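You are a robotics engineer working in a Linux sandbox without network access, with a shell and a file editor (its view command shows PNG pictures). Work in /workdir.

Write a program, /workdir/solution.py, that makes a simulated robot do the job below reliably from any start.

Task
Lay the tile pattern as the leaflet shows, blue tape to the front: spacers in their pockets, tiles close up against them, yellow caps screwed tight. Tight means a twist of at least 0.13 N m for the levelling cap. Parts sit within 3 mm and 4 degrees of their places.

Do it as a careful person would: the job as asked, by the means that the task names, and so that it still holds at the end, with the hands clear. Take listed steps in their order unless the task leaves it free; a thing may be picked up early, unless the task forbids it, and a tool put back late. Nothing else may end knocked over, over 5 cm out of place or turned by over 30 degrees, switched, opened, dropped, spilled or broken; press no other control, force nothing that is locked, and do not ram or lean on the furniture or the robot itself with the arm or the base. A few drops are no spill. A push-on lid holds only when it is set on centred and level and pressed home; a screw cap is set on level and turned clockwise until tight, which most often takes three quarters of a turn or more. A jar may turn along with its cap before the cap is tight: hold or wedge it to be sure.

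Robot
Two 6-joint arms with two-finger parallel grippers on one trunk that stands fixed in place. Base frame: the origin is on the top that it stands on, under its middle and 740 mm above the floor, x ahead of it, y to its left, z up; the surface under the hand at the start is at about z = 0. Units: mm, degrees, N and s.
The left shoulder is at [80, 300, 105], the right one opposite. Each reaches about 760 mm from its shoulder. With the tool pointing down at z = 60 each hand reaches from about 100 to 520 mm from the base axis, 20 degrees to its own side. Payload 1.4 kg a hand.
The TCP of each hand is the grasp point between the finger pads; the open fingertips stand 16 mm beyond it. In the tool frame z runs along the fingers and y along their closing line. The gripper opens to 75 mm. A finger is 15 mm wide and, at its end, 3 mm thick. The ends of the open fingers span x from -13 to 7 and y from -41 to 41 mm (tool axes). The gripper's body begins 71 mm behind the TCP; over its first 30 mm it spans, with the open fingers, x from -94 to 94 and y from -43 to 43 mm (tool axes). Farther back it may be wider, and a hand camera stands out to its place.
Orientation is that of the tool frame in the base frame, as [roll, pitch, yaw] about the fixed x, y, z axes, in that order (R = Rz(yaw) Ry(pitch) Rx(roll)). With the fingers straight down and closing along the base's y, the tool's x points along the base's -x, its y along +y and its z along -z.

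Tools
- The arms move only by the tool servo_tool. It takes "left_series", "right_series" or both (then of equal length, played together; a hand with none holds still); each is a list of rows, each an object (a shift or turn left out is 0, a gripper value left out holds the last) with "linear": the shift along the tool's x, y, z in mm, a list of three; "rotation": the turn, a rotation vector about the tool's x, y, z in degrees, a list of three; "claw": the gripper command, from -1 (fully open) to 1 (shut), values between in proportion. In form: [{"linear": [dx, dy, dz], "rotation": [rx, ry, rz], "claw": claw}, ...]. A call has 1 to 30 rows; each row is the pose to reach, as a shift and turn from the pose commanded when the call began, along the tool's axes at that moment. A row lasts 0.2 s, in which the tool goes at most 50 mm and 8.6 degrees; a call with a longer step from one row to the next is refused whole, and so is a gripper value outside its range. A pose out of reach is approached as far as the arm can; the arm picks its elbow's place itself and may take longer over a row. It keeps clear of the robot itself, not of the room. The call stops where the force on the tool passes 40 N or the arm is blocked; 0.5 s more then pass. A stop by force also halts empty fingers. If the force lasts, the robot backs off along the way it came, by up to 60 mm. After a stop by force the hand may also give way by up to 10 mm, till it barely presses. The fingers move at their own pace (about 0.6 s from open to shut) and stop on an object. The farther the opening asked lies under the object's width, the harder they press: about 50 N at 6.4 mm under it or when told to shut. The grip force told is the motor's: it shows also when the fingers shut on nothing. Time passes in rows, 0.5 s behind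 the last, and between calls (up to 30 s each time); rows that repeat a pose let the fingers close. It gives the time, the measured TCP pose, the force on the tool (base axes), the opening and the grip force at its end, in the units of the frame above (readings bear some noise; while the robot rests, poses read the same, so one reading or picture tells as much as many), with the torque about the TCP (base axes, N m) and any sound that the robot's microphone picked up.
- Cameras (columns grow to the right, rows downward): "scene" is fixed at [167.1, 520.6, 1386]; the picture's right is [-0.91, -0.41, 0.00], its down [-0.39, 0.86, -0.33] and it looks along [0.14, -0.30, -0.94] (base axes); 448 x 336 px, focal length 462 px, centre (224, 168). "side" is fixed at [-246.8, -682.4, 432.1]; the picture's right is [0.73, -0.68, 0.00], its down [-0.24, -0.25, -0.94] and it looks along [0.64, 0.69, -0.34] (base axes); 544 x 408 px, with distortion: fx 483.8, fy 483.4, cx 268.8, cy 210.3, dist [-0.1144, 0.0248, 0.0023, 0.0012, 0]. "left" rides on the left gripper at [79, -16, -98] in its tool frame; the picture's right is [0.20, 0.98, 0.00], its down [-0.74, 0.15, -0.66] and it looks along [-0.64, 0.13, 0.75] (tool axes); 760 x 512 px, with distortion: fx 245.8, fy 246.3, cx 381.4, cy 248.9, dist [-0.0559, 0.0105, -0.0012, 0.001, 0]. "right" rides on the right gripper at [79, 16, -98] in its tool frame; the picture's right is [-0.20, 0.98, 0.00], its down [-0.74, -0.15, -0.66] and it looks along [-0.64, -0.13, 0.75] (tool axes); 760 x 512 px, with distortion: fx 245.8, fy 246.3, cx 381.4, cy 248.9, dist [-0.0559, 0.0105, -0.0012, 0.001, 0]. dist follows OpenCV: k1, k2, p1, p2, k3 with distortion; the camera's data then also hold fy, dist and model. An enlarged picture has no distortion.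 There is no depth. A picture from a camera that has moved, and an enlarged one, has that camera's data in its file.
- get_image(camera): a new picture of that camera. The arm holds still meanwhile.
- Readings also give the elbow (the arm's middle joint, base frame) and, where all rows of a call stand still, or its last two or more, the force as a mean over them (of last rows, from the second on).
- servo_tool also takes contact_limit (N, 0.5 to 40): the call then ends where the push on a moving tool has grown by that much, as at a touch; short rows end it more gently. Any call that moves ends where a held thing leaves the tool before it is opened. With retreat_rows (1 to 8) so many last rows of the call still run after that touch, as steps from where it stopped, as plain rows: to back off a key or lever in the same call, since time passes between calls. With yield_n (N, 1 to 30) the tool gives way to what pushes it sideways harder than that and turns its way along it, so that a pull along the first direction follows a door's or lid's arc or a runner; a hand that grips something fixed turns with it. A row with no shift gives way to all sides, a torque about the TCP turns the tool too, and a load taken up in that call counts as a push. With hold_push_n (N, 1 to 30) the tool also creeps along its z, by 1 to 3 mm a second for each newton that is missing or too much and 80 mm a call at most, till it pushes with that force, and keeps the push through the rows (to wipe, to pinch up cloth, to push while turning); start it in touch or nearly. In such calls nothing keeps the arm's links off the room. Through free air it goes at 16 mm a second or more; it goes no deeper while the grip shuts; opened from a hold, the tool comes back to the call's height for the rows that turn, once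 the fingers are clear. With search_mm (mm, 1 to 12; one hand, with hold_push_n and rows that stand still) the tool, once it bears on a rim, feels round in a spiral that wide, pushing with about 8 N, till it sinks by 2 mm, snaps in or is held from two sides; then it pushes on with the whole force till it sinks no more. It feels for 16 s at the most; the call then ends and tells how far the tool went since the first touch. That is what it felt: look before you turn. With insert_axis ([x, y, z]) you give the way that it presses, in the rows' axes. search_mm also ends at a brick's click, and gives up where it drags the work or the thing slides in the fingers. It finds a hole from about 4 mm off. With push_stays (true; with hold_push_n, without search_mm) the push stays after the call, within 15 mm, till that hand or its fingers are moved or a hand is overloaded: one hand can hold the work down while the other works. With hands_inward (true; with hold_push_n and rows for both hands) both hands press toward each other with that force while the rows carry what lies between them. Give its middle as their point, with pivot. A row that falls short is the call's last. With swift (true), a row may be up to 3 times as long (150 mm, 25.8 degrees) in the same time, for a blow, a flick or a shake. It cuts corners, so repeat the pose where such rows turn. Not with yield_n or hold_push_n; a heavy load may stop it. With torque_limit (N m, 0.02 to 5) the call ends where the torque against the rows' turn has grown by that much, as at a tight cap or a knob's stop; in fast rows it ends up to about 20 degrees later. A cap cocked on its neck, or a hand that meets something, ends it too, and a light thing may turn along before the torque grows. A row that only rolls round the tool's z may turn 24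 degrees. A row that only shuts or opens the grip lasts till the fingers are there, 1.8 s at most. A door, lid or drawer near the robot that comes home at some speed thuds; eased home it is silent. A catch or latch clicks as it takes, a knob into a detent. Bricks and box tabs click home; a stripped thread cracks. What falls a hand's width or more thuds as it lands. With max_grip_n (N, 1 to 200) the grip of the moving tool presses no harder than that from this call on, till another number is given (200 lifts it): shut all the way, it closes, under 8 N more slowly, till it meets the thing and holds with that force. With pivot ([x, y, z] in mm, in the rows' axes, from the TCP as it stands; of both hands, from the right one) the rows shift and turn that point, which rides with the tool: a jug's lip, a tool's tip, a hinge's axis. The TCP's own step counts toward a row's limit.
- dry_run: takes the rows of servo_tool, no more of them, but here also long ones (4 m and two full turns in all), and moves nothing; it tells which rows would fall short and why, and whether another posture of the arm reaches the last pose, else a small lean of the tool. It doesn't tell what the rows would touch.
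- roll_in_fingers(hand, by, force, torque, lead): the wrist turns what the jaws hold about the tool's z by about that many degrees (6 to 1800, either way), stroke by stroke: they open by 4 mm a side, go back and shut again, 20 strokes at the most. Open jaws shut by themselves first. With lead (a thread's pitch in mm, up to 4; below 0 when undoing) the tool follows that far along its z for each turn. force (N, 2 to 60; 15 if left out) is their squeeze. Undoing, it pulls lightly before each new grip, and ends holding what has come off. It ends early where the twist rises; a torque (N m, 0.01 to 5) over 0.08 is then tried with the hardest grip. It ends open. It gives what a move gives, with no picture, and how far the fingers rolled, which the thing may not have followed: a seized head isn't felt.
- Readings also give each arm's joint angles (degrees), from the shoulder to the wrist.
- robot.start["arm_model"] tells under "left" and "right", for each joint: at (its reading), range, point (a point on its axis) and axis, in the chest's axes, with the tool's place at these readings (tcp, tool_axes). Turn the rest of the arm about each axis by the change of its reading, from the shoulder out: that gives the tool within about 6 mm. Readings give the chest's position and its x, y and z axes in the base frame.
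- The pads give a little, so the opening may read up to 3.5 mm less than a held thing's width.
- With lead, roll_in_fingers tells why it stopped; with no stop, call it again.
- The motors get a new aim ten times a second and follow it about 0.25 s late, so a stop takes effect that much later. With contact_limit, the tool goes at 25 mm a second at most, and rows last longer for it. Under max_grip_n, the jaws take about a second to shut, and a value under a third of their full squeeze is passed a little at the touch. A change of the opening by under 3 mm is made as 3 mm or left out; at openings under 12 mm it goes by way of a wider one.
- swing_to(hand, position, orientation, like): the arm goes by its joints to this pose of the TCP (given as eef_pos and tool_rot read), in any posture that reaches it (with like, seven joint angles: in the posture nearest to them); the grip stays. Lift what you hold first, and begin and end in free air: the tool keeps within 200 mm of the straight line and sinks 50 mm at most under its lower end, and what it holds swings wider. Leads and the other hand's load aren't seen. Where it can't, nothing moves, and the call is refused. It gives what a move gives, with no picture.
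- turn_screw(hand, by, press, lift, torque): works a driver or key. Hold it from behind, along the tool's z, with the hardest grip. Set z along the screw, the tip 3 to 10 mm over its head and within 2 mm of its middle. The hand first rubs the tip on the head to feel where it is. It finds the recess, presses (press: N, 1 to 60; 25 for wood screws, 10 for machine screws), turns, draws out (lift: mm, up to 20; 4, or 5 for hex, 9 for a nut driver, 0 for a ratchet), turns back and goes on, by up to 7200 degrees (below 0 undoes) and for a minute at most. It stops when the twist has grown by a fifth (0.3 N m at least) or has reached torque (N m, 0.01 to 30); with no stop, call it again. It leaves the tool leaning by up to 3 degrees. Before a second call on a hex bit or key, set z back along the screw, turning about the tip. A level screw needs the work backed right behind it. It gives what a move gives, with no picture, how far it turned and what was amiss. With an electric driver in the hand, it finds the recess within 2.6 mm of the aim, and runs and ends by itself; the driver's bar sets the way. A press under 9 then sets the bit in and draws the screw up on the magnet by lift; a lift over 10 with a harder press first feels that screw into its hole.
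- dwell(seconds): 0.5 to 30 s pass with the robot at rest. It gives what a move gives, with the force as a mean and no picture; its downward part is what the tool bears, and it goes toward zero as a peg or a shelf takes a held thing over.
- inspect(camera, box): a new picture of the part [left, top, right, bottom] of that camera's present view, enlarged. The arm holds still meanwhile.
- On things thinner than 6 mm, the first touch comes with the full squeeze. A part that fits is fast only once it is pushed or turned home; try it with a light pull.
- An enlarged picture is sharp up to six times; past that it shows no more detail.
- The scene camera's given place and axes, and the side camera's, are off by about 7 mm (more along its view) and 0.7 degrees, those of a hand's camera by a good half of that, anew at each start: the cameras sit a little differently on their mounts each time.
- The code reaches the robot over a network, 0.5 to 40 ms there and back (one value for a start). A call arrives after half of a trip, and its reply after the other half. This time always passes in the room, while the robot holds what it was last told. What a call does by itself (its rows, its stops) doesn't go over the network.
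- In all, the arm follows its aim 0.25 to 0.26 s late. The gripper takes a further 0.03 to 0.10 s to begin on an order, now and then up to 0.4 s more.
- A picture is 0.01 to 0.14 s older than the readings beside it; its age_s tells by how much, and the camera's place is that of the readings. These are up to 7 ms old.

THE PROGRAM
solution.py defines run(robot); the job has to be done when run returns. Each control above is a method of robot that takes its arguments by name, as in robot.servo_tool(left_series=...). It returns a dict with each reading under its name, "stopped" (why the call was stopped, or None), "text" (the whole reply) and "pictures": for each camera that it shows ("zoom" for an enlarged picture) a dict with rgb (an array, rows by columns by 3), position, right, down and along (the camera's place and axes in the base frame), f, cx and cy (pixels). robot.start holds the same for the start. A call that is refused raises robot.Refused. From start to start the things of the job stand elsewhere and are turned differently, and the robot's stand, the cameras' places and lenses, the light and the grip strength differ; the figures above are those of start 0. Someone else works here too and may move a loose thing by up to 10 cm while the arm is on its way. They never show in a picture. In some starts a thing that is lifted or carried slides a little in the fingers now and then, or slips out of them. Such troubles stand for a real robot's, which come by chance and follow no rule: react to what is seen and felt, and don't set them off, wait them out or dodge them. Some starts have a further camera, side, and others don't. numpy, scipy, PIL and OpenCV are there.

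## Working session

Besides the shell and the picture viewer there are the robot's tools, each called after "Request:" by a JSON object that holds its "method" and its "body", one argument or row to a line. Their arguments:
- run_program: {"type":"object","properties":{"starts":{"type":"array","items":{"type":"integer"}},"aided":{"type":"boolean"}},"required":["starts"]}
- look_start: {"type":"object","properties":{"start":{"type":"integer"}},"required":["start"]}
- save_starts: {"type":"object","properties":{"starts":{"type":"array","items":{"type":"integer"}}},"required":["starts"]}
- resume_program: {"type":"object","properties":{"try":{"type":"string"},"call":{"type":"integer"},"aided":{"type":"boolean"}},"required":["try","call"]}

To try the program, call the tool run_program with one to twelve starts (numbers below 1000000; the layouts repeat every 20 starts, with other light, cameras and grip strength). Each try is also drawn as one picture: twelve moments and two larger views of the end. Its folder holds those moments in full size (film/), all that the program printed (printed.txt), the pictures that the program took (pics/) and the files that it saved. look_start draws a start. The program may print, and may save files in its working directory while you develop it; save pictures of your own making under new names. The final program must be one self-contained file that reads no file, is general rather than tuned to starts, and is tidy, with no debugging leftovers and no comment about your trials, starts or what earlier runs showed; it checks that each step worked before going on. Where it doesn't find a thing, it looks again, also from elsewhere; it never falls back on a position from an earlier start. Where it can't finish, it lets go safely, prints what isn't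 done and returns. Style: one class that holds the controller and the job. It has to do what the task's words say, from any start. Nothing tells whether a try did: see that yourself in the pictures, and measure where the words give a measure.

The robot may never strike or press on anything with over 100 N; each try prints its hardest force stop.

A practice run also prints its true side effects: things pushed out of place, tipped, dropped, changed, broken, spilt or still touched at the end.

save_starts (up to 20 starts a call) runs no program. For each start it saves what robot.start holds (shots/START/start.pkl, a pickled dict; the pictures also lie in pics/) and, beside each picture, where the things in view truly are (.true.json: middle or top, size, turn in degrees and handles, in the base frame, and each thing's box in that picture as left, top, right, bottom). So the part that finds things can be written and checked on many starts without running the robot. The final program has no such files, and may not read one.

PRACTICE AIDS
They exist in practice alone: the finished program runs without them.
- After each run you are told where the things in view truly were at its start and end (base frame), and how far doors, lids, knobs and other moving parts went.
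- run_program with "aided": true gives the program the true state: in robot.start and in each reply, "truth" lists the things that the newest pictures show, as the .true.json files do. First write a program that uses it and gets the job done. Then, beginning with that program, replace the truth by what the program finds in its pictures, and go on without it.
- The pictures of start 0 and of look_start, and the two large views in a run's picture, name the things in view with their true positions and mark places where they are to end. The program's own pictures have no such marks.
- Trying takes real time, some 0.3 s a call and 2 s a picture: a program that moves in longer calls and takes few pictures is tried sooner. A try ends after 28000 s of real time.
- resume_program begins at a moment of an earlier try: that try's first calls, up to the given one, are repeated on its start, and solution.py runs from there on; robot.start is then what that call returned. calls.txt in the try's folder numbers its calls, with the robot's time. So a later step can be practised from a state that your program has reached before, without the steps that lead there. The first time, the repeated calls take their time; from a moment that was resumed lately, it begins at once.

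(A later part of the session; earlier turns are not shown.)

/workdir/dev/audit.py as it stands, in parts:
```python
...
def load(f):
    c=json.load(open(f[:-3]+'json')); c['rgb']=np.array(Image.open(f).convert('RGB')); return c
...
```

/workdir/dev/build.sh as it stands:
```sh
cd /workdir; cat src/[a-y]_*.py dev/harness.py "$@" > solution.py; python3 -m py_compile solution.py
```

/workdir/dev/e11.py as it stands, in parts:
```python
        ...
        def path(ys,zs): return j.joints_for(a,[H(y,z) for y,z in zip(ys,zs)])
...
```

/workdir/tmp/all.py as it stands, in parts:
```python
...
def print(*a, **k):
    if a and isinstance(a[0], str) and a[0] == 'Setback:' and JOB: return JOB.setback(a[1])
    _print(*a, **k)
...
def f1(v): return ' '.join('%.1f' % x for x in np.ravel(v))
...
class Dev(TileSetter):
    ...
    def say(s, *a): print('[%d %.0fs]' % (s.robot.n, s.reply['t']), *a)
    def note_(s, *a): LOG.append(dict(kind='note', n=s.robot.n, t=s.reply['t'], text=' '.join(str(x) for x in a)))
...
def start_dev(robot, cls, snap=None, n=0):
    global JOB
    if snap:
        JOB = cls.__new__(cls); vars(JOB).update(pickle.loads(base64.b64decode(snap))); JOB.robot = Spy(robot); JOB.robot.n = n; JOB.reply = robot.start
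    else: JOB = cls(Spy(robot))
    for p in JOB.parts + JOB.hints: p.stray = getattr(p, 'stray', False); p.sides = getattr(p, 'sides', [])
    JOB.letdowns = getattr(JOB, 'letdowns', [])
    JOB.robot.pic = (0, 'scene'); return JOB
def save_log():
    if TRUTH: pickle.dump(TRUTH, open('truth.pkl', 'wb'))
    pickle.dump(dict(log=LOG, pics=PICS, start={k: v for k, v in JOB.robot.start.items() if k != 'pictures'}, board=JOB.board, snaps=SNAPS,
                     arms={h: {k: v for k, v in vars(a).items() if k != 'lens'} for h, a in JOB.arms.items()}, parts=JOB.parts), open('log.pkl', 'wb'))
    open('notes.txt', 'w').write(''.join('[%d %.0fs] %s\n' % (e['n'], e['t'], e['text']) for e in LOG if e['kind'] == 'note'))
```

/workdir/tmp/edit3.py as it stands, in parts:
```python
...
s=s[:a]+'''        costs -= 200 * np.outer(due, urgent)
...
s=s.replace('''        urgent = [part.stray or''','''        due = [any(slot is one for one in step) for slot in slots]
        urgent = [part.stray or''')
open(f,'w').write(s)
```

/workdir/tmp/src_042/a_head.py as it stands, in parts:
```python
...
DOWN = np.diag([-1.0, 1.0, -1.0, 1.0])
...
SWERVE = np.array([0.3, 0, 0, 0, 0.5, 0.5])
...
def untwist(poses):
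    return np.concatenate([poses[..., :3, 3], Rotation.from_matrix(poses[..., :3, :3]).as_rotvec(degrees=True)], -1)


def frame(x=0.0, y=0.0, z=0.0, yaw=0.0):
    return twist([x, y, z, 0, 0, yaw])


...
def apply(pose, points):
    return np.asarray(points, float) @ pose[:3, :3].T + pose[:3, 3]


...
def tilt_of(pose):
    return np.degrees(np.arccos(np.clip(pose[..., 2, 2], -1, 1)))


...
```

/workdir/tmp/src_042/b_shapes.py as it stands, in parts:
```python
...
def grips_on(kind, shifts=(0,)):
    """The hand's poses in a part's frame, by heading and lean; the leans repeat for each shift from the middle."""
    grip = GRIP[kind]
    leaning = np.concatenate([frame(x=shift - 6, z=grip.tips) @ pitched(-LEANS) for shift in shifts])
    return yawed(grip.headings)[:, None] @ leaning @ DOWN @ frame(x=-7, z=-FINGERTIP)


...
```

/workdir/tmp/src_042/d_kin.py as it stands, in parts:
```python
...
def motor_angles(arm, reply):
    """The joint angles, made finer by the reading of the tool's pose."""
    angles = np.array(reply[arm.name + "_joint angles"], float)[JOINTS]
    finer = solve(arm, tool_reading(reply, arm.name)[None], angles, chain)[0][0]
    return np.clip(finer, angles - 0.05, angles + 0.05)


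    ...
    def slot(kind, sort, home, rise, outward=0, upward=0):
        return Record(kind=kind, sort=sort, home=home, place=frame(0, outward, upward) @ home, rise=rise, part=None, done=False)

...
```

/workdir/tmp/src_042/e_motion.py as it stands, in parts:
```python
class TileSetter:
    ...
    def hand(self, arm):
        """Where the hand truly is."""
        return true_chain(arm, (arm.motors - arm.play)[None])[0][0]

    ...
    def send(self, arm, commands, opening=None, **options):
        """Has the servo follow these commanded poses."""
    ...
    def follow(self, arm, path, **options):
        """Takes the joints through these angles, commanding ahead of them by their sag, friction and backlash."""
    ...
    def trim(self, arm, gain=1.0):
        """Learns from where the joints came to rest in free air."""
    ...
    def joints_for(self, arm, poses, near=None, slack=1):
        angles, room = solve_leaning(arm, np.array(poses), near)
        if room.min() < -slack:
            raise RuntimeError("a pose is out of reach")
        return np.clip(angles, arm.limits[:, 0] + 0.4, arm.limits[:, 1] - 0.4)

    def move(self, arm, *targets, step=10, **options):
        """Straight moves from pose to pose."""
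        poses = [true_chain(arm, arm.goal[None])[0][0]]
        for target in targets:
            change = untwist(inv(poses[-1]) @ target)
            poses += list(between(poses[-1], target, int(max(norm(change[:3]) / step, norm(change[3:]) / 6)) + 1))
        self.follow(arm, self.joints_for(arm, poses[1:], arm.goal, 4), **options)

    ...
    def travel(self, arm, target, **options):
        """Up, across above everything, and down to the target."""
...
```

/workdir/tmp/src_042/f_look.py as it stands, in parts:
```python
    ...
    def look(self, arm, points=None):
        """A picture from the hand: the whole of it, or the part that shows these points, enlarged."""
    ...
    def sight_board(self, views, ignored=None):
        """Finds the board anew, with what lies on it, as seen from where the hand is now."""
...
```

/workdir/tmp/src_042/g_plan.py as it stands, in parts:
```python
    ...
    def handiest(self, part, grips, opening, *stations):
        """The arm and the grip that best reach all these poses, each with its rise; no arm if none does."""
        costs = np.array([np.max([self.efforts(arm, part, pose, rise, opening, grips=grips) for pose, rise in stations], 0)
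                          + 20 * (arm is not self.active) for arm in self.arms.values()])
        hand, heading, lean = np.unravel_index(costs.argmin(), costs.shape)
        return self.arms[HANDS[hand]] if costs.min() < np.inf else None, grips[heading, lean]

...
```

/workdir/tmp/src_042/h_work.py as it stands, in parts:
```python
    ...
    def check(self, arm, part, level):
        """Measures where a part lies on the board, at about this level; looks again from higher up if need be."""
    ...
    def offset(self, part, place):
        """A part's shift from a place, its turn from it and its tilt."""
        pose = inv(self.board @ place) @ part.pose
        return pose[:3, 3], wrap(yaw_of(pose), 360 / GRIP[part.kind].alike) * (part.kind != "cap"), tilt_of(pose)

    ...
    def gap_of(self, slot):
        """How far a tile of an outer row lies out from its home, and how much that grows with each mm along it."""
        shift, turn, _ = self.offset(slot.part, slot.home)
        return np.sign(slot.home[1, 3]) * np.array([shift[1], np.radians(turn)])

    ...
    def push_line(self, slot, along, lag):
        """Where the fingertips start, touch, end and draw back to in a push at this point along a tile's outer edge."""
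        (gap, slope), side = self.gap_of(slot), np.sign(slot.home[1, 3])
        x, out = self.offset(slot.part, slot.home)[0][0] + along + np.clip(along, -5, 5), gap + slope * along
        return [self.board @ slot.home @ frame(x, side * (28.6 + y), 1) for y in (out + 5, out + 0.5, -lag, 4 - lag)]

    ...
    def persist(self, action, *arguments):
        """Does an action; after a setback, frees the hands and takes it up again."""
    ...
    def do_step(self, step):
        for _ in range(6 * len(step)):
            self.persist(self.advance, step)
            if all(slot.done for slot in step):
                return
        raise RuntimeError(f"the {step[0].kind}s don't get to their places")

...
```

View /workdir/tmp/a.png

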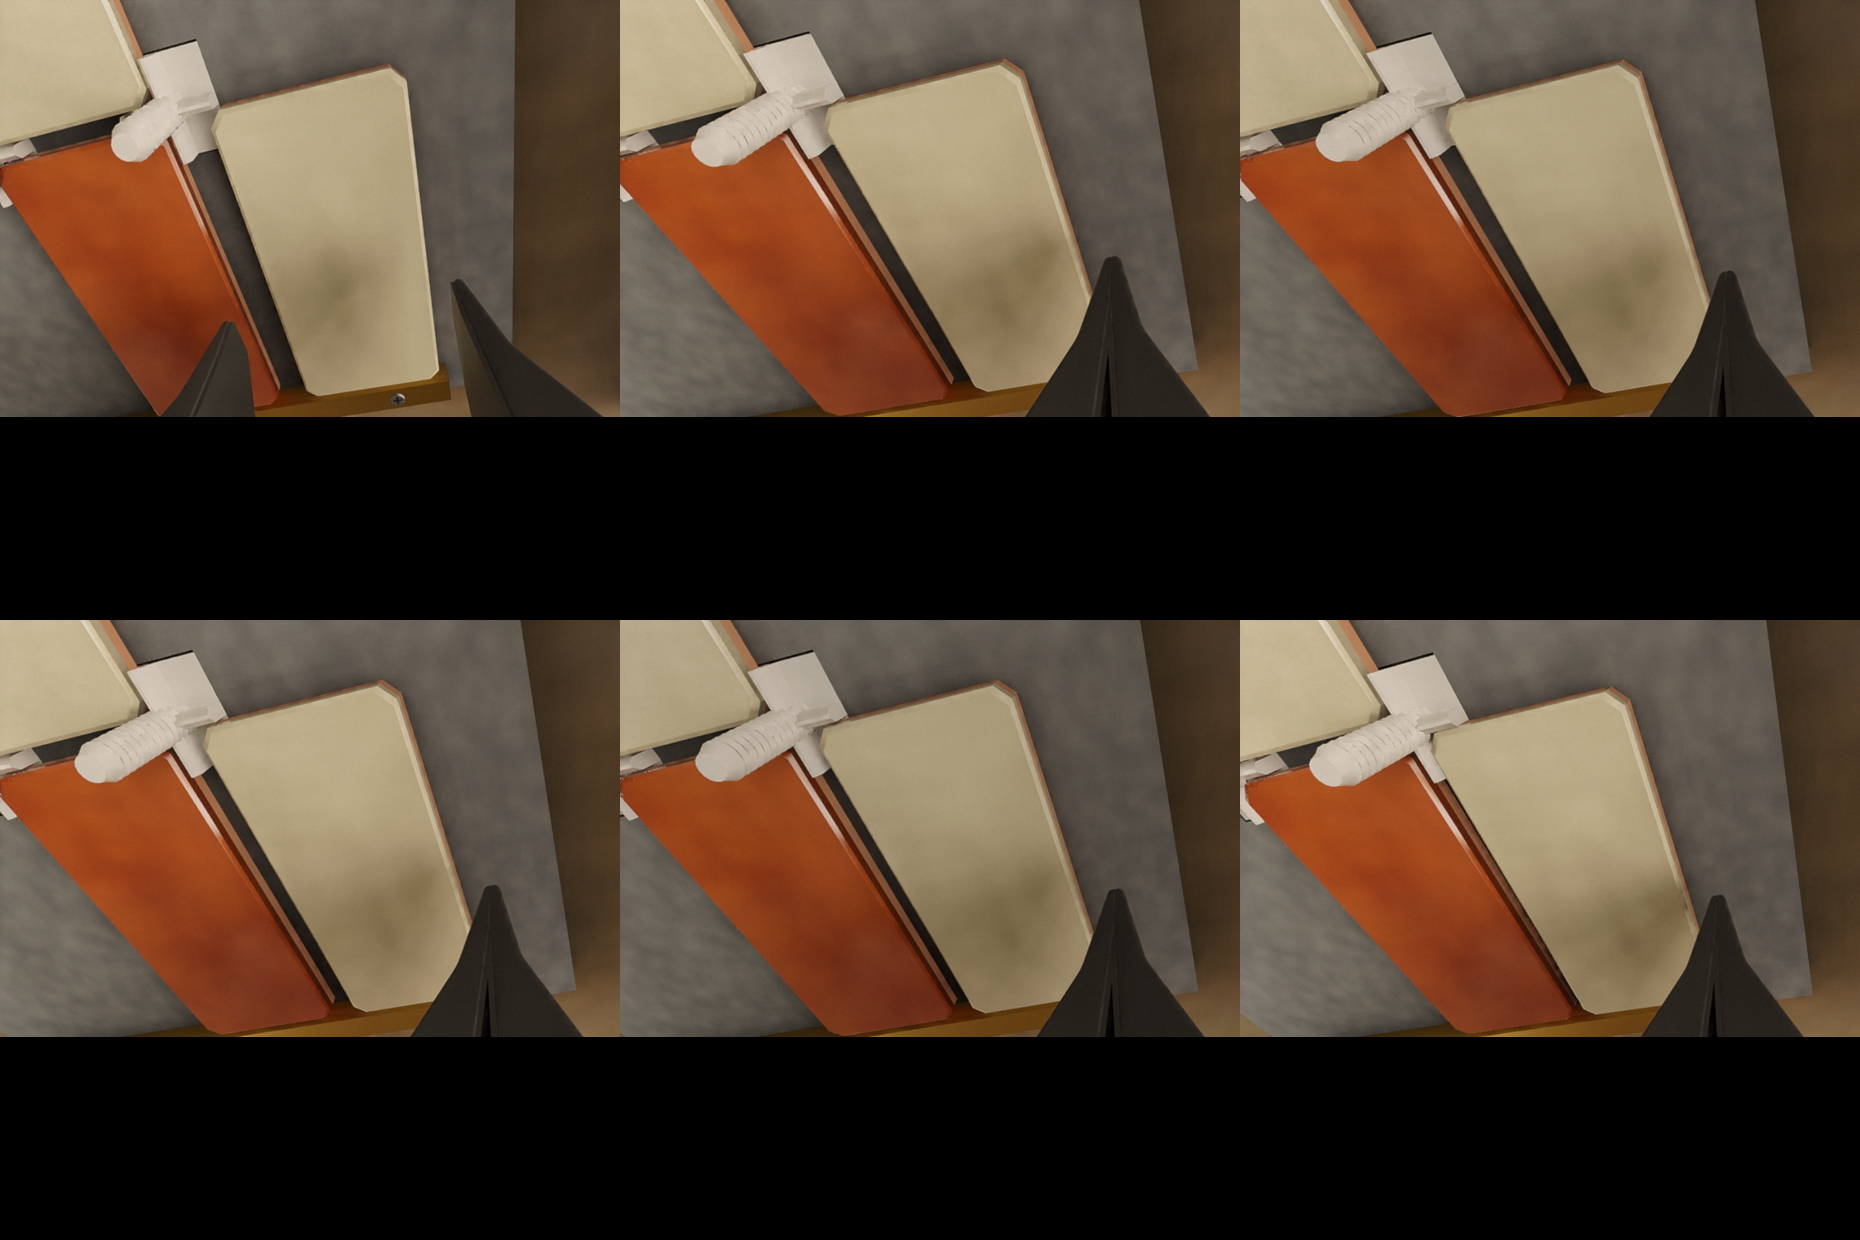

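```bash
cd /workdir && export OMP_NUM_THREADS=1 OPENBLAS_NUM_THREADS=1; ls runs/042_start802/film runs/042_start802/pics | head -30; python3 - <<'P'
import sys; sys.path.insert(0,'dev')
from lib import *
import json
c=json.load(open('runs/042_start802/pics/334_right.json'))
def ray(u,v,z):
    K=np.array([[c['f'],0,c['cx']],[0,c['fy'],c['cy']],[0,0,1]]); x,y=cv2.undistortPoints(np.array([[[u,v]]],float),K,np.array(c['dist']))[0,0]
    r=np.array(c['along'])+x*np.array(c['right'])+y*np.array(c['down']); p=np.array(c['position']); return p+r*(z-p[2])/r[2]
for uv in ((485,270),(495,150),(510,20)): print('wall foot',ray(*uv,12),ray(*uv,0))
for uv in ((420,262),(400,130),(378,10)): print('board edge',ray(*uv,24))
from PIL import Image
ims=[Image.open(f) for f in sorted(glob.glob('runs/042_start802/film/*'))]
print([ (os.path.basename(f)) for f in sorted(glob.glob('runs/042_start802/film/*'))],[i.size for i in ims])
P
```

```text
runs/042_start802/film:
00_0s.png
01_63s.png
02_110s.png
03_184s.png
04_299s.png
05_421s.png
06_654s.png
07_853s.png
08_1057s.png
09_1303s.png
10_1521s.png
11_1847s.png

runs/042_start802/pics:
000_left.json
000_left.png
000_right.json
000_right.png
000_scene.json
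000_scene.png
000_side.json
000_side.png
003_scene.json
003_scene.png
005_left.json
005_left.png
008_left.json
008_left.png
010_zoom.json
wall foot [ 548.42 -155.78   12.  ] [ 553.62 -169.17    0.  ]
wall foot [536.92 -46.82  12.  ] [541.22 -51.69   0.  ]
wall foot [533.34  14.3   12.  ] [537.35  14.21   0.  ]
board edge [ 489.57 -129.54   24.  ]
board edge [479.78 -26.52  24.  ]
board edge [473.72  23.42  24.  ]
['00_0s.png', '01_63s.png', '02_110s.png', '03_184s.png', '04_299s.png', '05_421s.png', '06_654s.png', '07_853s.png', '08_1057s.png', '09_1303s.png', '10_1521s.png', '11_1847s.png'] [(640, 400), (640, 400), (640, 400), (640, 400), (640, 400), (640, 400), (640, 400), (640, 400), (640, 400), (640, 400), (640, 400), (640, 400)]
```

View /workdir/runs/042_start802/film.png

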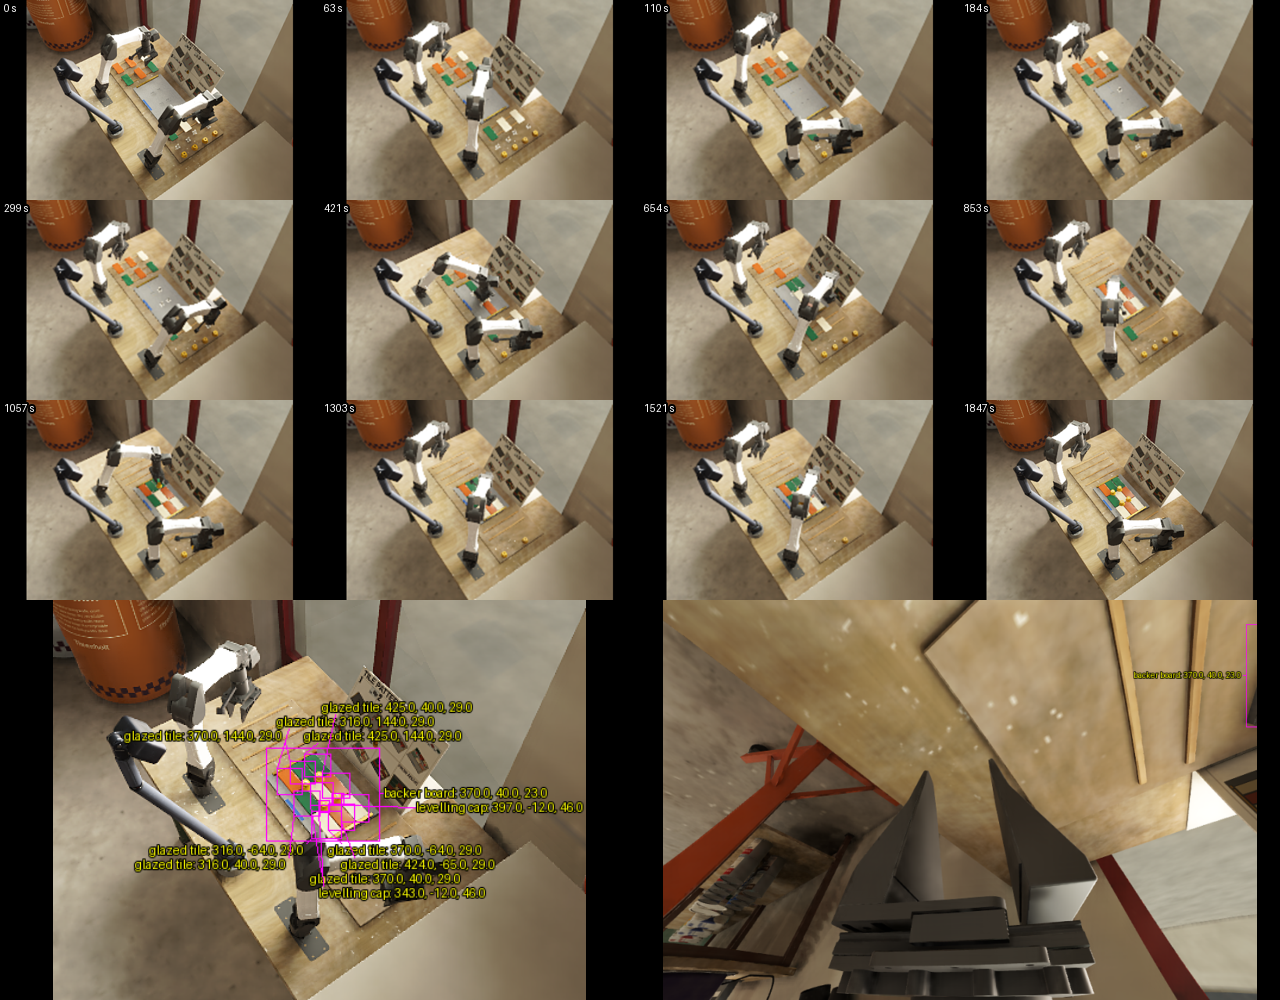

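```bash
cd /workdir && cat src/f_look.py | sed -n 1,175p; cat dev/mock.py
```

```text
    # Looking

    def look(self, arm, points=None):
        """A picture from the hand: the whole of it, or the part that shows these points, enlarged."""
        camera = self.hand(arm) @ arm.camera
        if points is None:
            picture = self.robot.get_image(camera=arm.name)["pictures"][arm.name]
        else:
            pixels, size = project(arm.lens, apply(inv(camera), points)), arm.lens.size
            extent = size * np.clip((np.ptp(pixels, axis=0) / size).max(), 1 / 5, 0.9)
            corner = np.clip((pixels.min(0) + pixels.max(0) - extent) / 2, 0, size - extent)
            box = np.r_[corner, corner + extent].round().tolist()
            picture = self.robot.inspect(camera=arm.name, box=box)["pictures"]["zoom"]
        return make_view(picture, camera, posed(gripper_solids(self.opening(arm)), inv(arm.camera)))

    def look_closely(self, arm, kind, *poses, margin=8):
        cloud = SHAPES[kind].cloud
        box = grid(*zip(cloud.min(0) - [margin, margin, 0], cloud.max(0) + [margin, margin, 0]))
        return self.look(arm, np.concatenate([apply(pose, box) for pose in poses]))

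    def outlook(self, arm, spot, turn=0):
        """A pose from which the camera sees this spot clear of the fingers, or None."""
        point, choices = np.r_[spot, self.level], grid(span(100, 20), np.arange(0, 26, 5))
        toward = bearing(point - arm.foot)
        poses = yawed(toward + choices[:, 0]) @ pitched(-choices[:, 1]) @ DOWN
        poses[:, :3, 3] = point - poses[:, :3, :3] @ (arm.camera[:3, 3] + 230 * np.array([-0.33, 0, 0.944]))
        cost = strain(arm, poses) + choices[:, 1] + 0.12 * np.abs(choices[:, 0] - turn)
        cost[poses[:, 2, 3] < self.level + 70] = np.inf
        return poses[cost.argmin()] if cost.min() < np.inf else None

    # Calibrating

    def find_board(self):
        """Finds the board in the scene camera's picture, or else with the hands' cameras."""
        def views():
            picture = self.robot.get_image(camera="scene")["pictures"]["scene"]
            yield make_view(picture, camera_pose(picture))
            for spot, arm in itertools.product(grid([300, 400], [0, 120, -120]), self.arms.values()):
                pose = self.outlook(arm, spot)
                if pose is not None:
                    self.travel(arm, pose)
                    yield self.look(arm)

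        for view in views():
            fit = board_by_its_tape(view, self.level)
            if fit and fit.quality > 0.35:
                self.board = levelled(fit.pose)
                return
        raise RuntimeError("the board is not to be seen")

    def find_fingers(self, arm):
        """Learns how the camera sits on the hand from a picture of the open fingers."""
        hand = self.hand(arm)
        view = self.look(arm, apply(hand, grid([-12, 16], [-52, 52], [0, 24])))
        view.solids = []
        offsets = grid(span(12, 1.2), span(11, 1.2), span(14, 1.2), [0], [0], [0])
        fingers = [(finger_shape(self.opening(arm)), np.eye(4))]
        fit = locate([view], fingers, hand, offsets, 1.2, [8, 8, 8, 0.03, 0.03, 0.03], finest=0.4)
        if fit and fit.quality > 0.42:
            arm.camera, arm.fingers_found = inv(twist(fit.offset)) @ arm.camera, True

    def calibrate_arm(self, arm):
        """Looks at the board from various postures and fits the arm's model to what it saw."""
        for number, (turn, lean, roll, height, back) in enumerate(POSTURES):
            toward = bearing(self.board[:3, 3] - arm.foot)
            above = frame(*self.board[:3, 3] + [0, 0, height], toward)
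            poses = np.array([above @ frame(x=-nearer, yaw=-turn * SIDE[arm.name]) @ twist([-back, 0, 0, roll, -lean - more, 0]) @ DOWN
                              for more in (0, 8, 16) for nearer in range(0, 220, 10)])
            usable = strain(arm, poses) < np.inf
            if not usable.any():
                continue
            self.travel(arm, poses[usable.argmax()], opening=FULL_OPENING)
            if number > 1 and not arm.fingers_found:
                self.find_fingers(arm)
            view = self.look(arm)
            if len(arm.sightings) < 3:
                offsets = grid(span(60, 7), span(60, 7), span(12, 12), span(4, 4), span(4, 4), span(9, 3))
                fit = locate([view], alone("board"), self.board, offsets, 7, [40, 40, 20, 5, 5, 6], tries=6, finest=1.5)
            else:
                offsets = grid(span(18, 4), span(18, 4), span(8, 8), span(2, 2), span(2, 2), span(3, 1.5))
                fit = locate([view], alone("board"), self.board, offsets, 4, [15, 15, 10, 2, 2, 3], finest=1.5)
            if fit and fit.quality > 0.4:
                doubt = np.hypot(fit.doubt, [0.4, 0.4, 0.4, 0.08, 0.08, 0.08])
                arm.sightings.append(Record(angles=arm.motors - arm.play, board=inv(view.pose) @ fit.pose, doubt=doubt))
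                self.board = calibrate(self.arms.values(), self.board)
                self.level = self.board[2, 3]
        if not is_calibrated(arm):
            raise RuntimeError(f"the {arm.name} arm can't be calibrated")

    # Finding the parts

    def survey(self, spot, turn=0):
        """Notes the parts that can be seen about this spot."""
        arm = self.arms["left" if spot[1] > 0 else "right"]
        pose = self.outlook(arm, spot, turn)
        if pose is None:
            return
        self.travel(arm, pose, opening=FULL_OPENING)
        view, noted = self.look(arm), []
        if any(hint.sure and norm(spot - hint.pose[:2, 3]) < 220 for hint in self.hints):
            self.note_strays(arm, view, spot)
        for found in parts_in(view, self.level - BOARD_THICKNESS):
            near = [part for part in self.parts if same_spot(part, found)]
            known = min(near, key=lambda part: norm(part.pose[:2, 3] - found.pose[:2, 3]), default=None)
            if known is None and not found.sure:
                self.hints.append(found)
            elif known is None:
                self.parts.append(found)
                noted.append(found)
            elif found.sure and not known.slot and not known.stray and not any(known is part for part in noted):
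                add_hues(known, found.hues)
                if found.clarity > 0.9 * known.clarity:
                    known.pose, known.clarity = found.pose, found.clarity
                noted.append(known)

    def note_strays(self, arm, view, spot):
        """Takes enlarged looks at what may be a lost part; that may have fallen over, or lie on something."""
        for part in self.parts:
            if part.stray and not part.slot and norm(part.pose[:2, 3] - spot) < 40:
                add_hues(part, glaze_hues(view, part.pose))
        over_board = (np.abs(apply(inv(self.board), np.r_[spot, 0]))[:2] < [168, 115]).all()
        looks = []
        for kind, guess in likely_places(view, self.level if over_board else self.level - BOARD_THICKNESS, spot, 105):
            if kind in self.missing_kinds() and looks.count(kind) < 4 and not any(lies_at(part, kind, guess) for part in self.parts):
                looks.append(kind)
                zoom = self.look_closely(arm, kind, guess, margin=25)
                pose = locate_fallen(zoom, kind, guess)
                if pose is not None and not any(lies_at(part, kind, pose) for part in self.parts):
                    self.parts.append(seen_part(zoom, kind, pose, True, 0, stray=True))

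    def is_doubtful(self, part):
        """Whether a loose part was seen at this very spot twice before, and could not be had."""
        return not part.slot and sum(norm(part.pose[:2, 3] - spot) < 8 for spot in self.letdowns) > 1

    def count(self, sort):
        return sum(sort_of(part) == sort and not self.is_doubtful(part) for part in self.parts)

    def missing(self):
        return [sort for sort, count in STOCK.items() if self.count(sort) < count]

    def missing_kinds(self):
        return {sort if sort in GRIP else "tile" for sort in self.missing()}

    def forget(self, *parts, dropped=False):
        """These parts are not where they were, or were dropped there; the search for them begins there."""
        for part in parts:
            self.parts = [other for other in self.parts if other is not part]
            part.clarity = len(self.hints) + 1
            self.hints.append(part)
            if not dropped:
                self.letdowns.append(part.pose[:2, 3])
        self.stock_known = False

    def review_colours(self):
        """Glare makes a glaze look pale, so pale tiles get a look from both sides while there are too many of them."""
        for turn, part in itertools.product((70, -70), self.parts):
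            if sort_of(part) == "cream" and not part.slot and turn not in part.sides and self.count("cream") > STOCK["cream"]:
                part.sides.append(turn)
                self.survey(part.pose[:2, 3], turn)

    def search(self, turn):
        """Looks till no part is missing: from three sides where there are hints of one, then from one side everywhere."""
        kinds = self.missing_kinds()
        hints = [hint for hint in self.hints if hint.kind in kinds]
        hints = [hint for hint in hints if hint.sure] or [hint for hint in hints if not any(same_spot(hint, part) for part in self.parts)]
        spots = np.array([hint.pose[:2, 3] for hint in hints]).reshape(-1, 2)
        first = list(spots[peaks(spots, np.array([hint.clarity for hint in hints]), 60, 4)])
        kin = [part.pose[:2, 3] for part in self.parts if part.kind in kinds and not self.on_board(part)]
        middle = first[0] if first else np.mean(kin, 0) if kin else self.board[:2, 3]
        everywhere = sorted(grid([240, 370, 500], self.board[1, 3] + span(420, 140)), key=lambda spot: norm(spot - middle))
        for side, spot in [*itertools.product((0, 65, -65), first), *itertools.product([0], everywhere)]:
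            self.review_colours()
            if self.missing():
                self.survey(spot, turn + side)
# python3 dev/mock.py run call 'code' : runs code on a snapshot with an ideal robot and ideal vision (catches python errors)
import sys,pickle,base64,glob,os
os.chdir('/workdir')
src=''.join(open(f).read() for f in sorted(glob.glob('src/[a-y]_*.py')))+open('dev/harness.py').read()
exec(compile(src,'all','exec')); open('tmp/all.py','w').write(src)
D=pickle.load(open(glob.glob(f'runs/{sys.argv[1]}')[0]+'/log.pkl','rb')); n=int(sys.argv[2]) or max(D['snaps'])
class Mock:
    class Refused(Exception): pass
    def __init__(s): s.start={}; s.t=0
    def bind(s,j):
        s.j=j; s.cmd={h:a.command.copy() for h,a in j.arms.items()}; s.q={h:a.motors.copy() for h,a in j.arms.items()}; s.w={h:75. for h in j.arms}; s.c=dict(s.w); s.sag={h:a.sag.copy() for h,a in j.arms.items()}; j.reply=s.rep()
    def rep(s,**k):
        r=dict(t=s.t,stopped=None,text='',pictures={})
        for h,a in s.j.arms.items():
            P=chain(a,s.q[h][None])[0][0]; q=np.zeros(7); q[JOINTS]=s.q[h]
            r.update({h+'_eef_pos':P[:3,3],h+'_tool_rot':Rotation.from_matrix(P[:3,:3]).as_euler('xyz',degrees=True),h+'_joint angles':q.round(1),h+'_gripper_width':s.w[h],h+'_ft_force':np.zeros(3),h+'_ft_torque':np.array([0,0,.25*(getattr(s,'grip',0)==40 and s.w[h]<30)]),h+'_grip_force':0})
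        r.update(k); return r
    def servo_tool(s,**k):
        s.grip=k.get('max_grip_n',getattr(s,'grip',0))
        for h,a in s.j.arms.items():
            rows=k.get(h+'_series')
            if not rows: continue
            assert 1<=len(rows)<=30
            c0=s.cmd[h]; last=np.eye(4)
            for row in rows:
                T=twist(np.r_[row.get('linear',[0]*3),row.get('rotation',[0]*3)]); d=untwist(inv(last)@T); last=T
                pace=3 if k.get('swift') else 1; assert norm(d[:3])<=50*pace and (norm(d[3:])<=8.6*pace or norm(d[3:5])<1e-6 and norm(d[3:])<=24),d
                s.cmd[h]=c0@T; q,room=solve(a,s.cmd[h][None],s.q[h]+s.sag[h],chain); q=q[0]-s.sag[h]
                s.q[h]=np.clip(s.q[h],q-FRICTION,q+FRICTION); s.t+=.2
                if 'claw' in row: s.c[h]=(1-row['claw'])*37.5
            tcp=s.j.hand(a)[:3,3]; near=[GRIP[p.kind].width-1.5 for p in sorted(s.j.parts,key=lambda p:-p.pose[2,3]) if p is a.held or norm(p.pose[:2,3]-tcp[:2])<14 and tcp[2]-p.pose[2,3]<HEIGHT[p.kind]+16]
            s.w[h]=max([s.c[h]]+near[:1])
        s.t+=.5; return s.rep()
    def pic(s): return dict(rgb=np.zeros((512,760,3)),f=246,cx=380,cy=256)
    def get_image(s,camera): return s.rep(pictures={camera:s.pic()})
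    def inspect(s,camera,box): assert 0<=box[0]<box[2]<=760 and 0<=box[1]<box[3]<=512,box; return s.rep(pictures={'zoom':s.pic()})
    def dwell(s,seconds): s.t+=seconds; return s.rep()
    def roll_in_fingers(s,**k): s.t+=10; return s.rep(text='tight')
def _locate(views,pieces,guess,offsets,grain,spread,blockers=(),**k):
    assert np.asarray(offsets).shape[1]==6 and len(spread)==6
    return Record(pose=guess,offset=np.zeros(6),quality=.8,seen=100,doubt=np.ones(6)*.1,merit=3)
def polish(views,pieces,fit,*a,**k): return fit
def glaze_hues(v,p): return np.array([1,-1.])
m=Mock(); j=start_dev(m,Dev,base64.b64encode(D['snaps'][n]),n); m.bind(j)
if not hasattr(j,'stock_known'):
    j.stock_known=True; j.failed_routes=[]; old=j.steps; j.steps=leaflet_steps()
    for a,b in zip(sum(old,[]),sum(j.steps,[])):
        if a.part: b.part=a.part; b.done=True; a.part.slot=b
    for a in j.arms.values(): a.fingers_found=True
j.letdowns=getattr(j,'letdowns',[])
for p in j.parts: p.sides=[]
try: exec(sys.argv[3])
finally:
    if len(sys.argv)>4: print(''.join('[%d %.0fs] %s\n' % (e['n'], e['t'], e['text']) for e in LOG if e['kind'] == 'note' and sys.argv[4] in e['text']))
    print('end t %.0f calls %d cpu %.0f'%(m.t,j.robot.n,time.process_time()))
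```

```bash
cd /workdir && sed -n 175,320p src/f_look.py
```

```text
                self.survey(spot, turn + side)

    def take_stock(self, step):
        """Searches once for whatever is missing, and again from other sides for what this step needs."""
        def lacking():
            return {slot.sort for slot in step if not slot.part} - {sort_of(part) for part in self.parts if not part.slot}

        for turn in (0, 70, -70, 35, -35):
            if lacking() or not self.stock_known:
                self.search(turn)
                self.stock_known = True
        if lacking():
            raise LookupError(f"a {step[0].kind} is nowhere to be seen")
        if not self.missing():
            self.hints = []

    # Seeing things close by

    def on_board(self, part):
        return part.in_hand is None and (np.abs(inv(self.board) @ part.pose[:, 3])[:2] < [168, 115]).all()

    def blockers(self, *ignored):
        """The solids of all parts but these."""
        others = [part for part in self.parts if not any(part is one for one in ignored)]
        return [planes for part in others for planes in posed(SHAPES[part.kind].solids, part.pose)]

    def sight_board(self, views, ignored=None):
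        """Finds the board anew, with what lies on it, as seen from where the hand is now."""
        riders = [part for part in self.parts if self.on_board(part)]
        shown = [part for part in riders if part is not ignored]
        pieces = alone("board") + [(SHAPES[part.kind], inv(self.board) @ part.pose) for part in shown]
        best = Record(quality=0.25, pose=None)
        for reach, grain, lift, tilt in ((6, 2, 4, 1), (24, 4, 12, 2), (110, 6, 8, 2)):
            if best.quality < (0.5 if reach < 100 else 0.38):
                offsets = grid(span(reach, grain), span(reach, grain), span(lift, max(grain, 3)), [0], [0], span(reach / 5, grain / 2))
                spread = [reach, reach, lift, tilt, tilt, reach / 4]
                fit = locate(views, pieces, self.board, offsets, grain, spread, self.blockers(*shown), tries=2 * tilt, finest=0.7)
                best = fit if fit and fit.quality > best.quality + 0.04 else best
        if best.pose is None:
            raise RuntimeError("the board is not where it was")
        for part in riders:
            part.pose = best.pose @ inv(self.board) @ part.pose
        self.board = best.pose

    def sight_part(self, views, part, reach, tilt=1.0, level=None):
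        """Finds a part that lies within reach of where it is thought to be, or flat at this level over the board."""
        kind, grain = part.kind, max(1.5, reach / 7)
        guess, lift = (part.pose, 4) if level is None else (self.board @ levelled(inv(self.board) @ part.pose, level), 0.3)
        turn = {"tile": 0.7 * reach, "spacer": 1.5 * reach, "cap": 0.01}[kind]
        tilts = span(2 * tilt, 5)
        offsets = grid(span(reach, grain), span(reach, grain), span(lift * reach / 8, 2 * grain), tilts, tilts, span(turn, 2 * grain))
        spread = np.array([reach, reach, lift, tilt, tilt, turn])
        blockers = self.blockers(part) + posed(SHAPES["board"].solids, self.board) * (level is not None or kind == "spacer")
        pieces = [(CLOSE_UP[kind], np.eye(4))]
        fit = locate(views, pieces, guess, offsets, grain, spread, blockers, tries=3)
        if not fit or fit.quality < (0.4 if norm(fit.offset[:2]) < 8 else 0.55):
            return False
        part.pose = polish(views, pieces, fit, guess, spread, blockers).pose
        return True

    def sight_held(self, arm, views):
        """Finds how the held part sits in the fingers."""
        part, hand = arm.held, self.hand(arm)
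        pinch = frame(z=GRIP[part.kind].tips + 4, yaw=bearing(inv(part.in_hand)[:3, 1]) - 90)
        spin = {"tile": 1, "spacer": 10, "cap": 0.01}[part.kind]
        pieces, guess, spread = [(CLOSE_UP[part.kind], inv(pinch))], hand @ part.in_hand @ pinch, np.array([5, 2, 5, 1.5, 8, spin])
        offsets = grid(span(9, 1.5), span(3, 1.5), np.arange(-9, 4, 1.5), [0], span(15, 3.75), span(spin, 5))
        blockers = self.blockers(part) + posed(SHAPES["board"].solids, self.board)
        searches = ((offsets[offsets[:, 4] == 0], 1), (offsets, 1.5))
        fit = best_of(locate(views, pieces, guess, starts, grain, spread, blockers, tries=3) for starts, grain in searches)
        if not fit or fit.quality < 0.3:
            raise RuntimeError(f"the {part.kind} is not seen in the fingers")
        part.pose = polish(views, pieces, fit, guess, spread, blockers).pose @ inv(pinch)
        part.in_hand = inv(hand) @ part.pose
        self.confirm_colour(views[0], part)

    def confirm_colour(self, view, part):
        sort = sort_of(part)
        add_hues(part, glaze_hues(view, part.pose))
        if sort_of(part) != sort:
            raise RuntimeError("the tile has another colour")
```

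```bash
cd /workdir && export OMP_NUM_THREADS=1 OPENBLAS_NUM_THREADS=1; cat > dev/e18.py <<'P'
class Diag(Dev):
    def probe(s, arm, tag, want):
        board, poses = s.board, [(p, p.pose) for p in s.parts]
        try:
            view = s.look(arm); later = motor_angles(arm, s.robot.last)
            s.sight_board([view])
            tips = lambda B, H: apply(inv(B) @ H, [0, 0, 16])
            s.note_('    probe', tag, 'want', f1(tips(board, want)), '| model', f1(tips(board, s.hand(arm))), '| seen', f1(tips(s.board, s.hand(arm))), '| lag', f1(arm.goal + arm.play - arm.motors),
                    '| later', f1(later - arm.motors), '| sag', f1(arm.sag), '| F', f1(s.reply[arm.name + '_ft_force']))
        except RuntimeError as e: s.note_('    probe failed', e)
        s.board = board
        for p, pose in poses: p.pose = pose
    def aim(s, arm, target, within, **options):
        if not getattr(s, 'pushing', False): return super().aim(arm, target, within, **options)
        height = max(s.hand(arm)[2, 3] - target[2, 3], 6)
        for _ in range(4):
            path = s.joints_for(arm, [frame(z=z) @ target for z in np.r_[np.arange(height, 7, -12), 6, 6, 6, 3, 0]], arm.goal, 12)
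            path[:-3] += SWERVE
            s.follow(arm, path, **options)
            miss = s.miss(arm, target)
            s.note_('    aim miss', f1(miss), 'goal', f1(arm.goal), 'lag', f1(arm.goal + arm.play - arm.motors))
            if norm(miss[:3]) > 6:
                s.probe(arm, 'miss', target)
                for _ in range(2):
                    s.send(arm, [arm.command] * 3); s.note_('      still', f1(s.miss(arm, target)), 'F', f1(s.reply[arm.name + '_ft_force']))
            if norm(miss[:3]) < within and norm(miss[3:]) < 0.7 * within: return
            if norm(miss[:3]) > 12: raise RuntimeError("the hand is held up")
            s.trim(arm, 0.5)
            height = 6
    def push(s, slot, along, lag):
        part = slot.part
        for along in (along, along / 3, 0):
            start, _, end, _ = s.push_line(slot, along, lag)
            arm, grip = s.handiest(part, grips_on("tile"), 0, (start, 8), (end, 0))
            if arm: break
        else: raise RuntimeError("the tile can't be pushed")
        s.note_('  PUSH', arm.name, f1(slot.home[:2, 3]), 'along %.0f lag %.1f lean %.0f' % (along, lag, tilt_of(grip @ DOWN)), 'gap', f1(s.gap_of(slot) * [1, 57.3]))
        above = frame(z=26) @ start @ grip
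        if arm is not s.active or norm(untwist(inv(above) @ s.hand(arm)) / [1, 1, 1, 0.3, 0.3, 0.3]) > 90:
            s.travel(arm, above, opening=0)
            s.check(arm, part, 0)
        start, touch, end, back = (pose @ grip for pose in s.push_line(slot, along, lag))
        s.move(arm, frame(z=26) @ start, opening=0)
        s.pushing = True
        try: s.aim(arm, start, 1.6)
        finally: s.pushing = False
        s.probe(arm, 'start', start)
        s.move(arm, touch, end, end, step=2.5)
        s.probe(arm, 'end  ', end)
        s.move(arm, back, frame(z=26) @ start)
        part.pose = s.board @ slot.home @ frame(*s.offset(part, slot.home)[0][:2] / [1, 3])
        before = s.board
        s.check(arm, part, 0)
        s.note_('    board moved', f1(untwist(inv(before) @ s.board)), 'lag', f1(arm.goal + arm.play - arm.motors))

def run(robot):
    j=start_dev(robot,Diag); j.robot.limit=440
    try:
        j.persist(j.prepare)
        for step in j.steps[:3]: j.do_step(step)
        j.say('end')
    except Exception: print(traceback.format_exc()[-300:])
    finally: save_log()
P
python3 dev/mock.py 035_start602 258 'exec(open("dev/e18.py").read(),globals()); j.__class__=Diag; j.persist(j.advance,j.steps[2])' '  ' | tail -20; sh dev/build.sh dev/e18.py
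```

```text
[258 0s]   PUSH right 104.0 54.0 along -1 lag 1.8 lean 0 gap 6.2 -0.5
[260 3s]     aim miss -0.1 0.0 0.2 0.0 -0.0 0.0 goal 25.5 47.3 56.6 80.3 90.3 110.1 lag 0.0 0.0 -0.0 0.0 0.0 0.0
[261 3s]     probe start want 101.7 93.8 2.5 | model 101.8 93.8 2.3 | seen 101.8 93.8 2.3 | lag 0.0 0.0 -0.0 0.0 0.0 0.0 | later 0.0 0.0 0.0 0.0 0.0 0.0 | sag 0.0 -0.1 -0.9 0.4 -0.1 0.2 | F 0.0 0.0 0.0
[263 5s]     probe end   want 101.7 80.8 2.5 | model 101.7 80.8 2.5 | seen 101.7 80.8 2.5 | lag 0.0 0.0 -0.0 0.0 0.0 -0.0 | later 0.0 0.0 0.0 0.0 0.0 0.0 | sag 0.0 -0.1 -0.9 0.4 -0.1 0.2 | F 0.0 0.0 0.0
[266 6s]   check q 0.80 0.80 103.6 56.1 0.0 0.0 0.0 -0.0
[266 6s]     board moved 0.0 0.0 0.0 0.0 0.0 -0.0 lag 0.0 0.0 -0.0 0.0 0.0 -0.0
[266 6s]   PUSH right 104.0 54.0 along 0 lag 2.6 lean 0 gap 2.1 0.0
[268 9s]     aim miss -0.1 0.1 -0.1 -0.0 0.0 -0.0 goal 25.3 45.7 59.3 79.1 90.3 109.9 lag 0.0 0.0 0.0 -0.0 0.0 -0.0
[269 9s]     probe start want 104.6 89.7 2.5 | model 104.7 89.7 2.6 | seen 104.7 89.7 2.6 | lag 0.0 0.0 0.0 -0.0 0.0 -0.0 | later 0.0 0.0 0.0 0.0 0.0 0.0 | sag 0.0 -0.1 -0.9 0.4 -0.1 0.2 | F 0.0 0.0 0.0
[271 11s]     probe end   want 104.6 80.0 2.5 | model 104.6 80.0 2.5 | seen 104.6 80.0 2.5 | lag 0.0 -0.0 0.0 -0.0 0.0 0.0 | later 0.0 0.0 0.0 0.0 0.0 0.0 | sag 0.0 -0.1 -0.9 0.4 -0.1 0.2 | F 0.0 0.0 0.0
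[274 12s]   check q 0.80 0.80 103.6 54.7 0.0 0.0 0.0 -0.0
[274 12s]     board moved 0.0 0.0 0.0 0.0 0.0 -0.0 lag 0.0 0.0 -0.0 0.0 0.0 -0.0
[274 12s]   done -0.2 0.3 0.0 0.0 0.0

end t 12 calls 274 cpu 1
```

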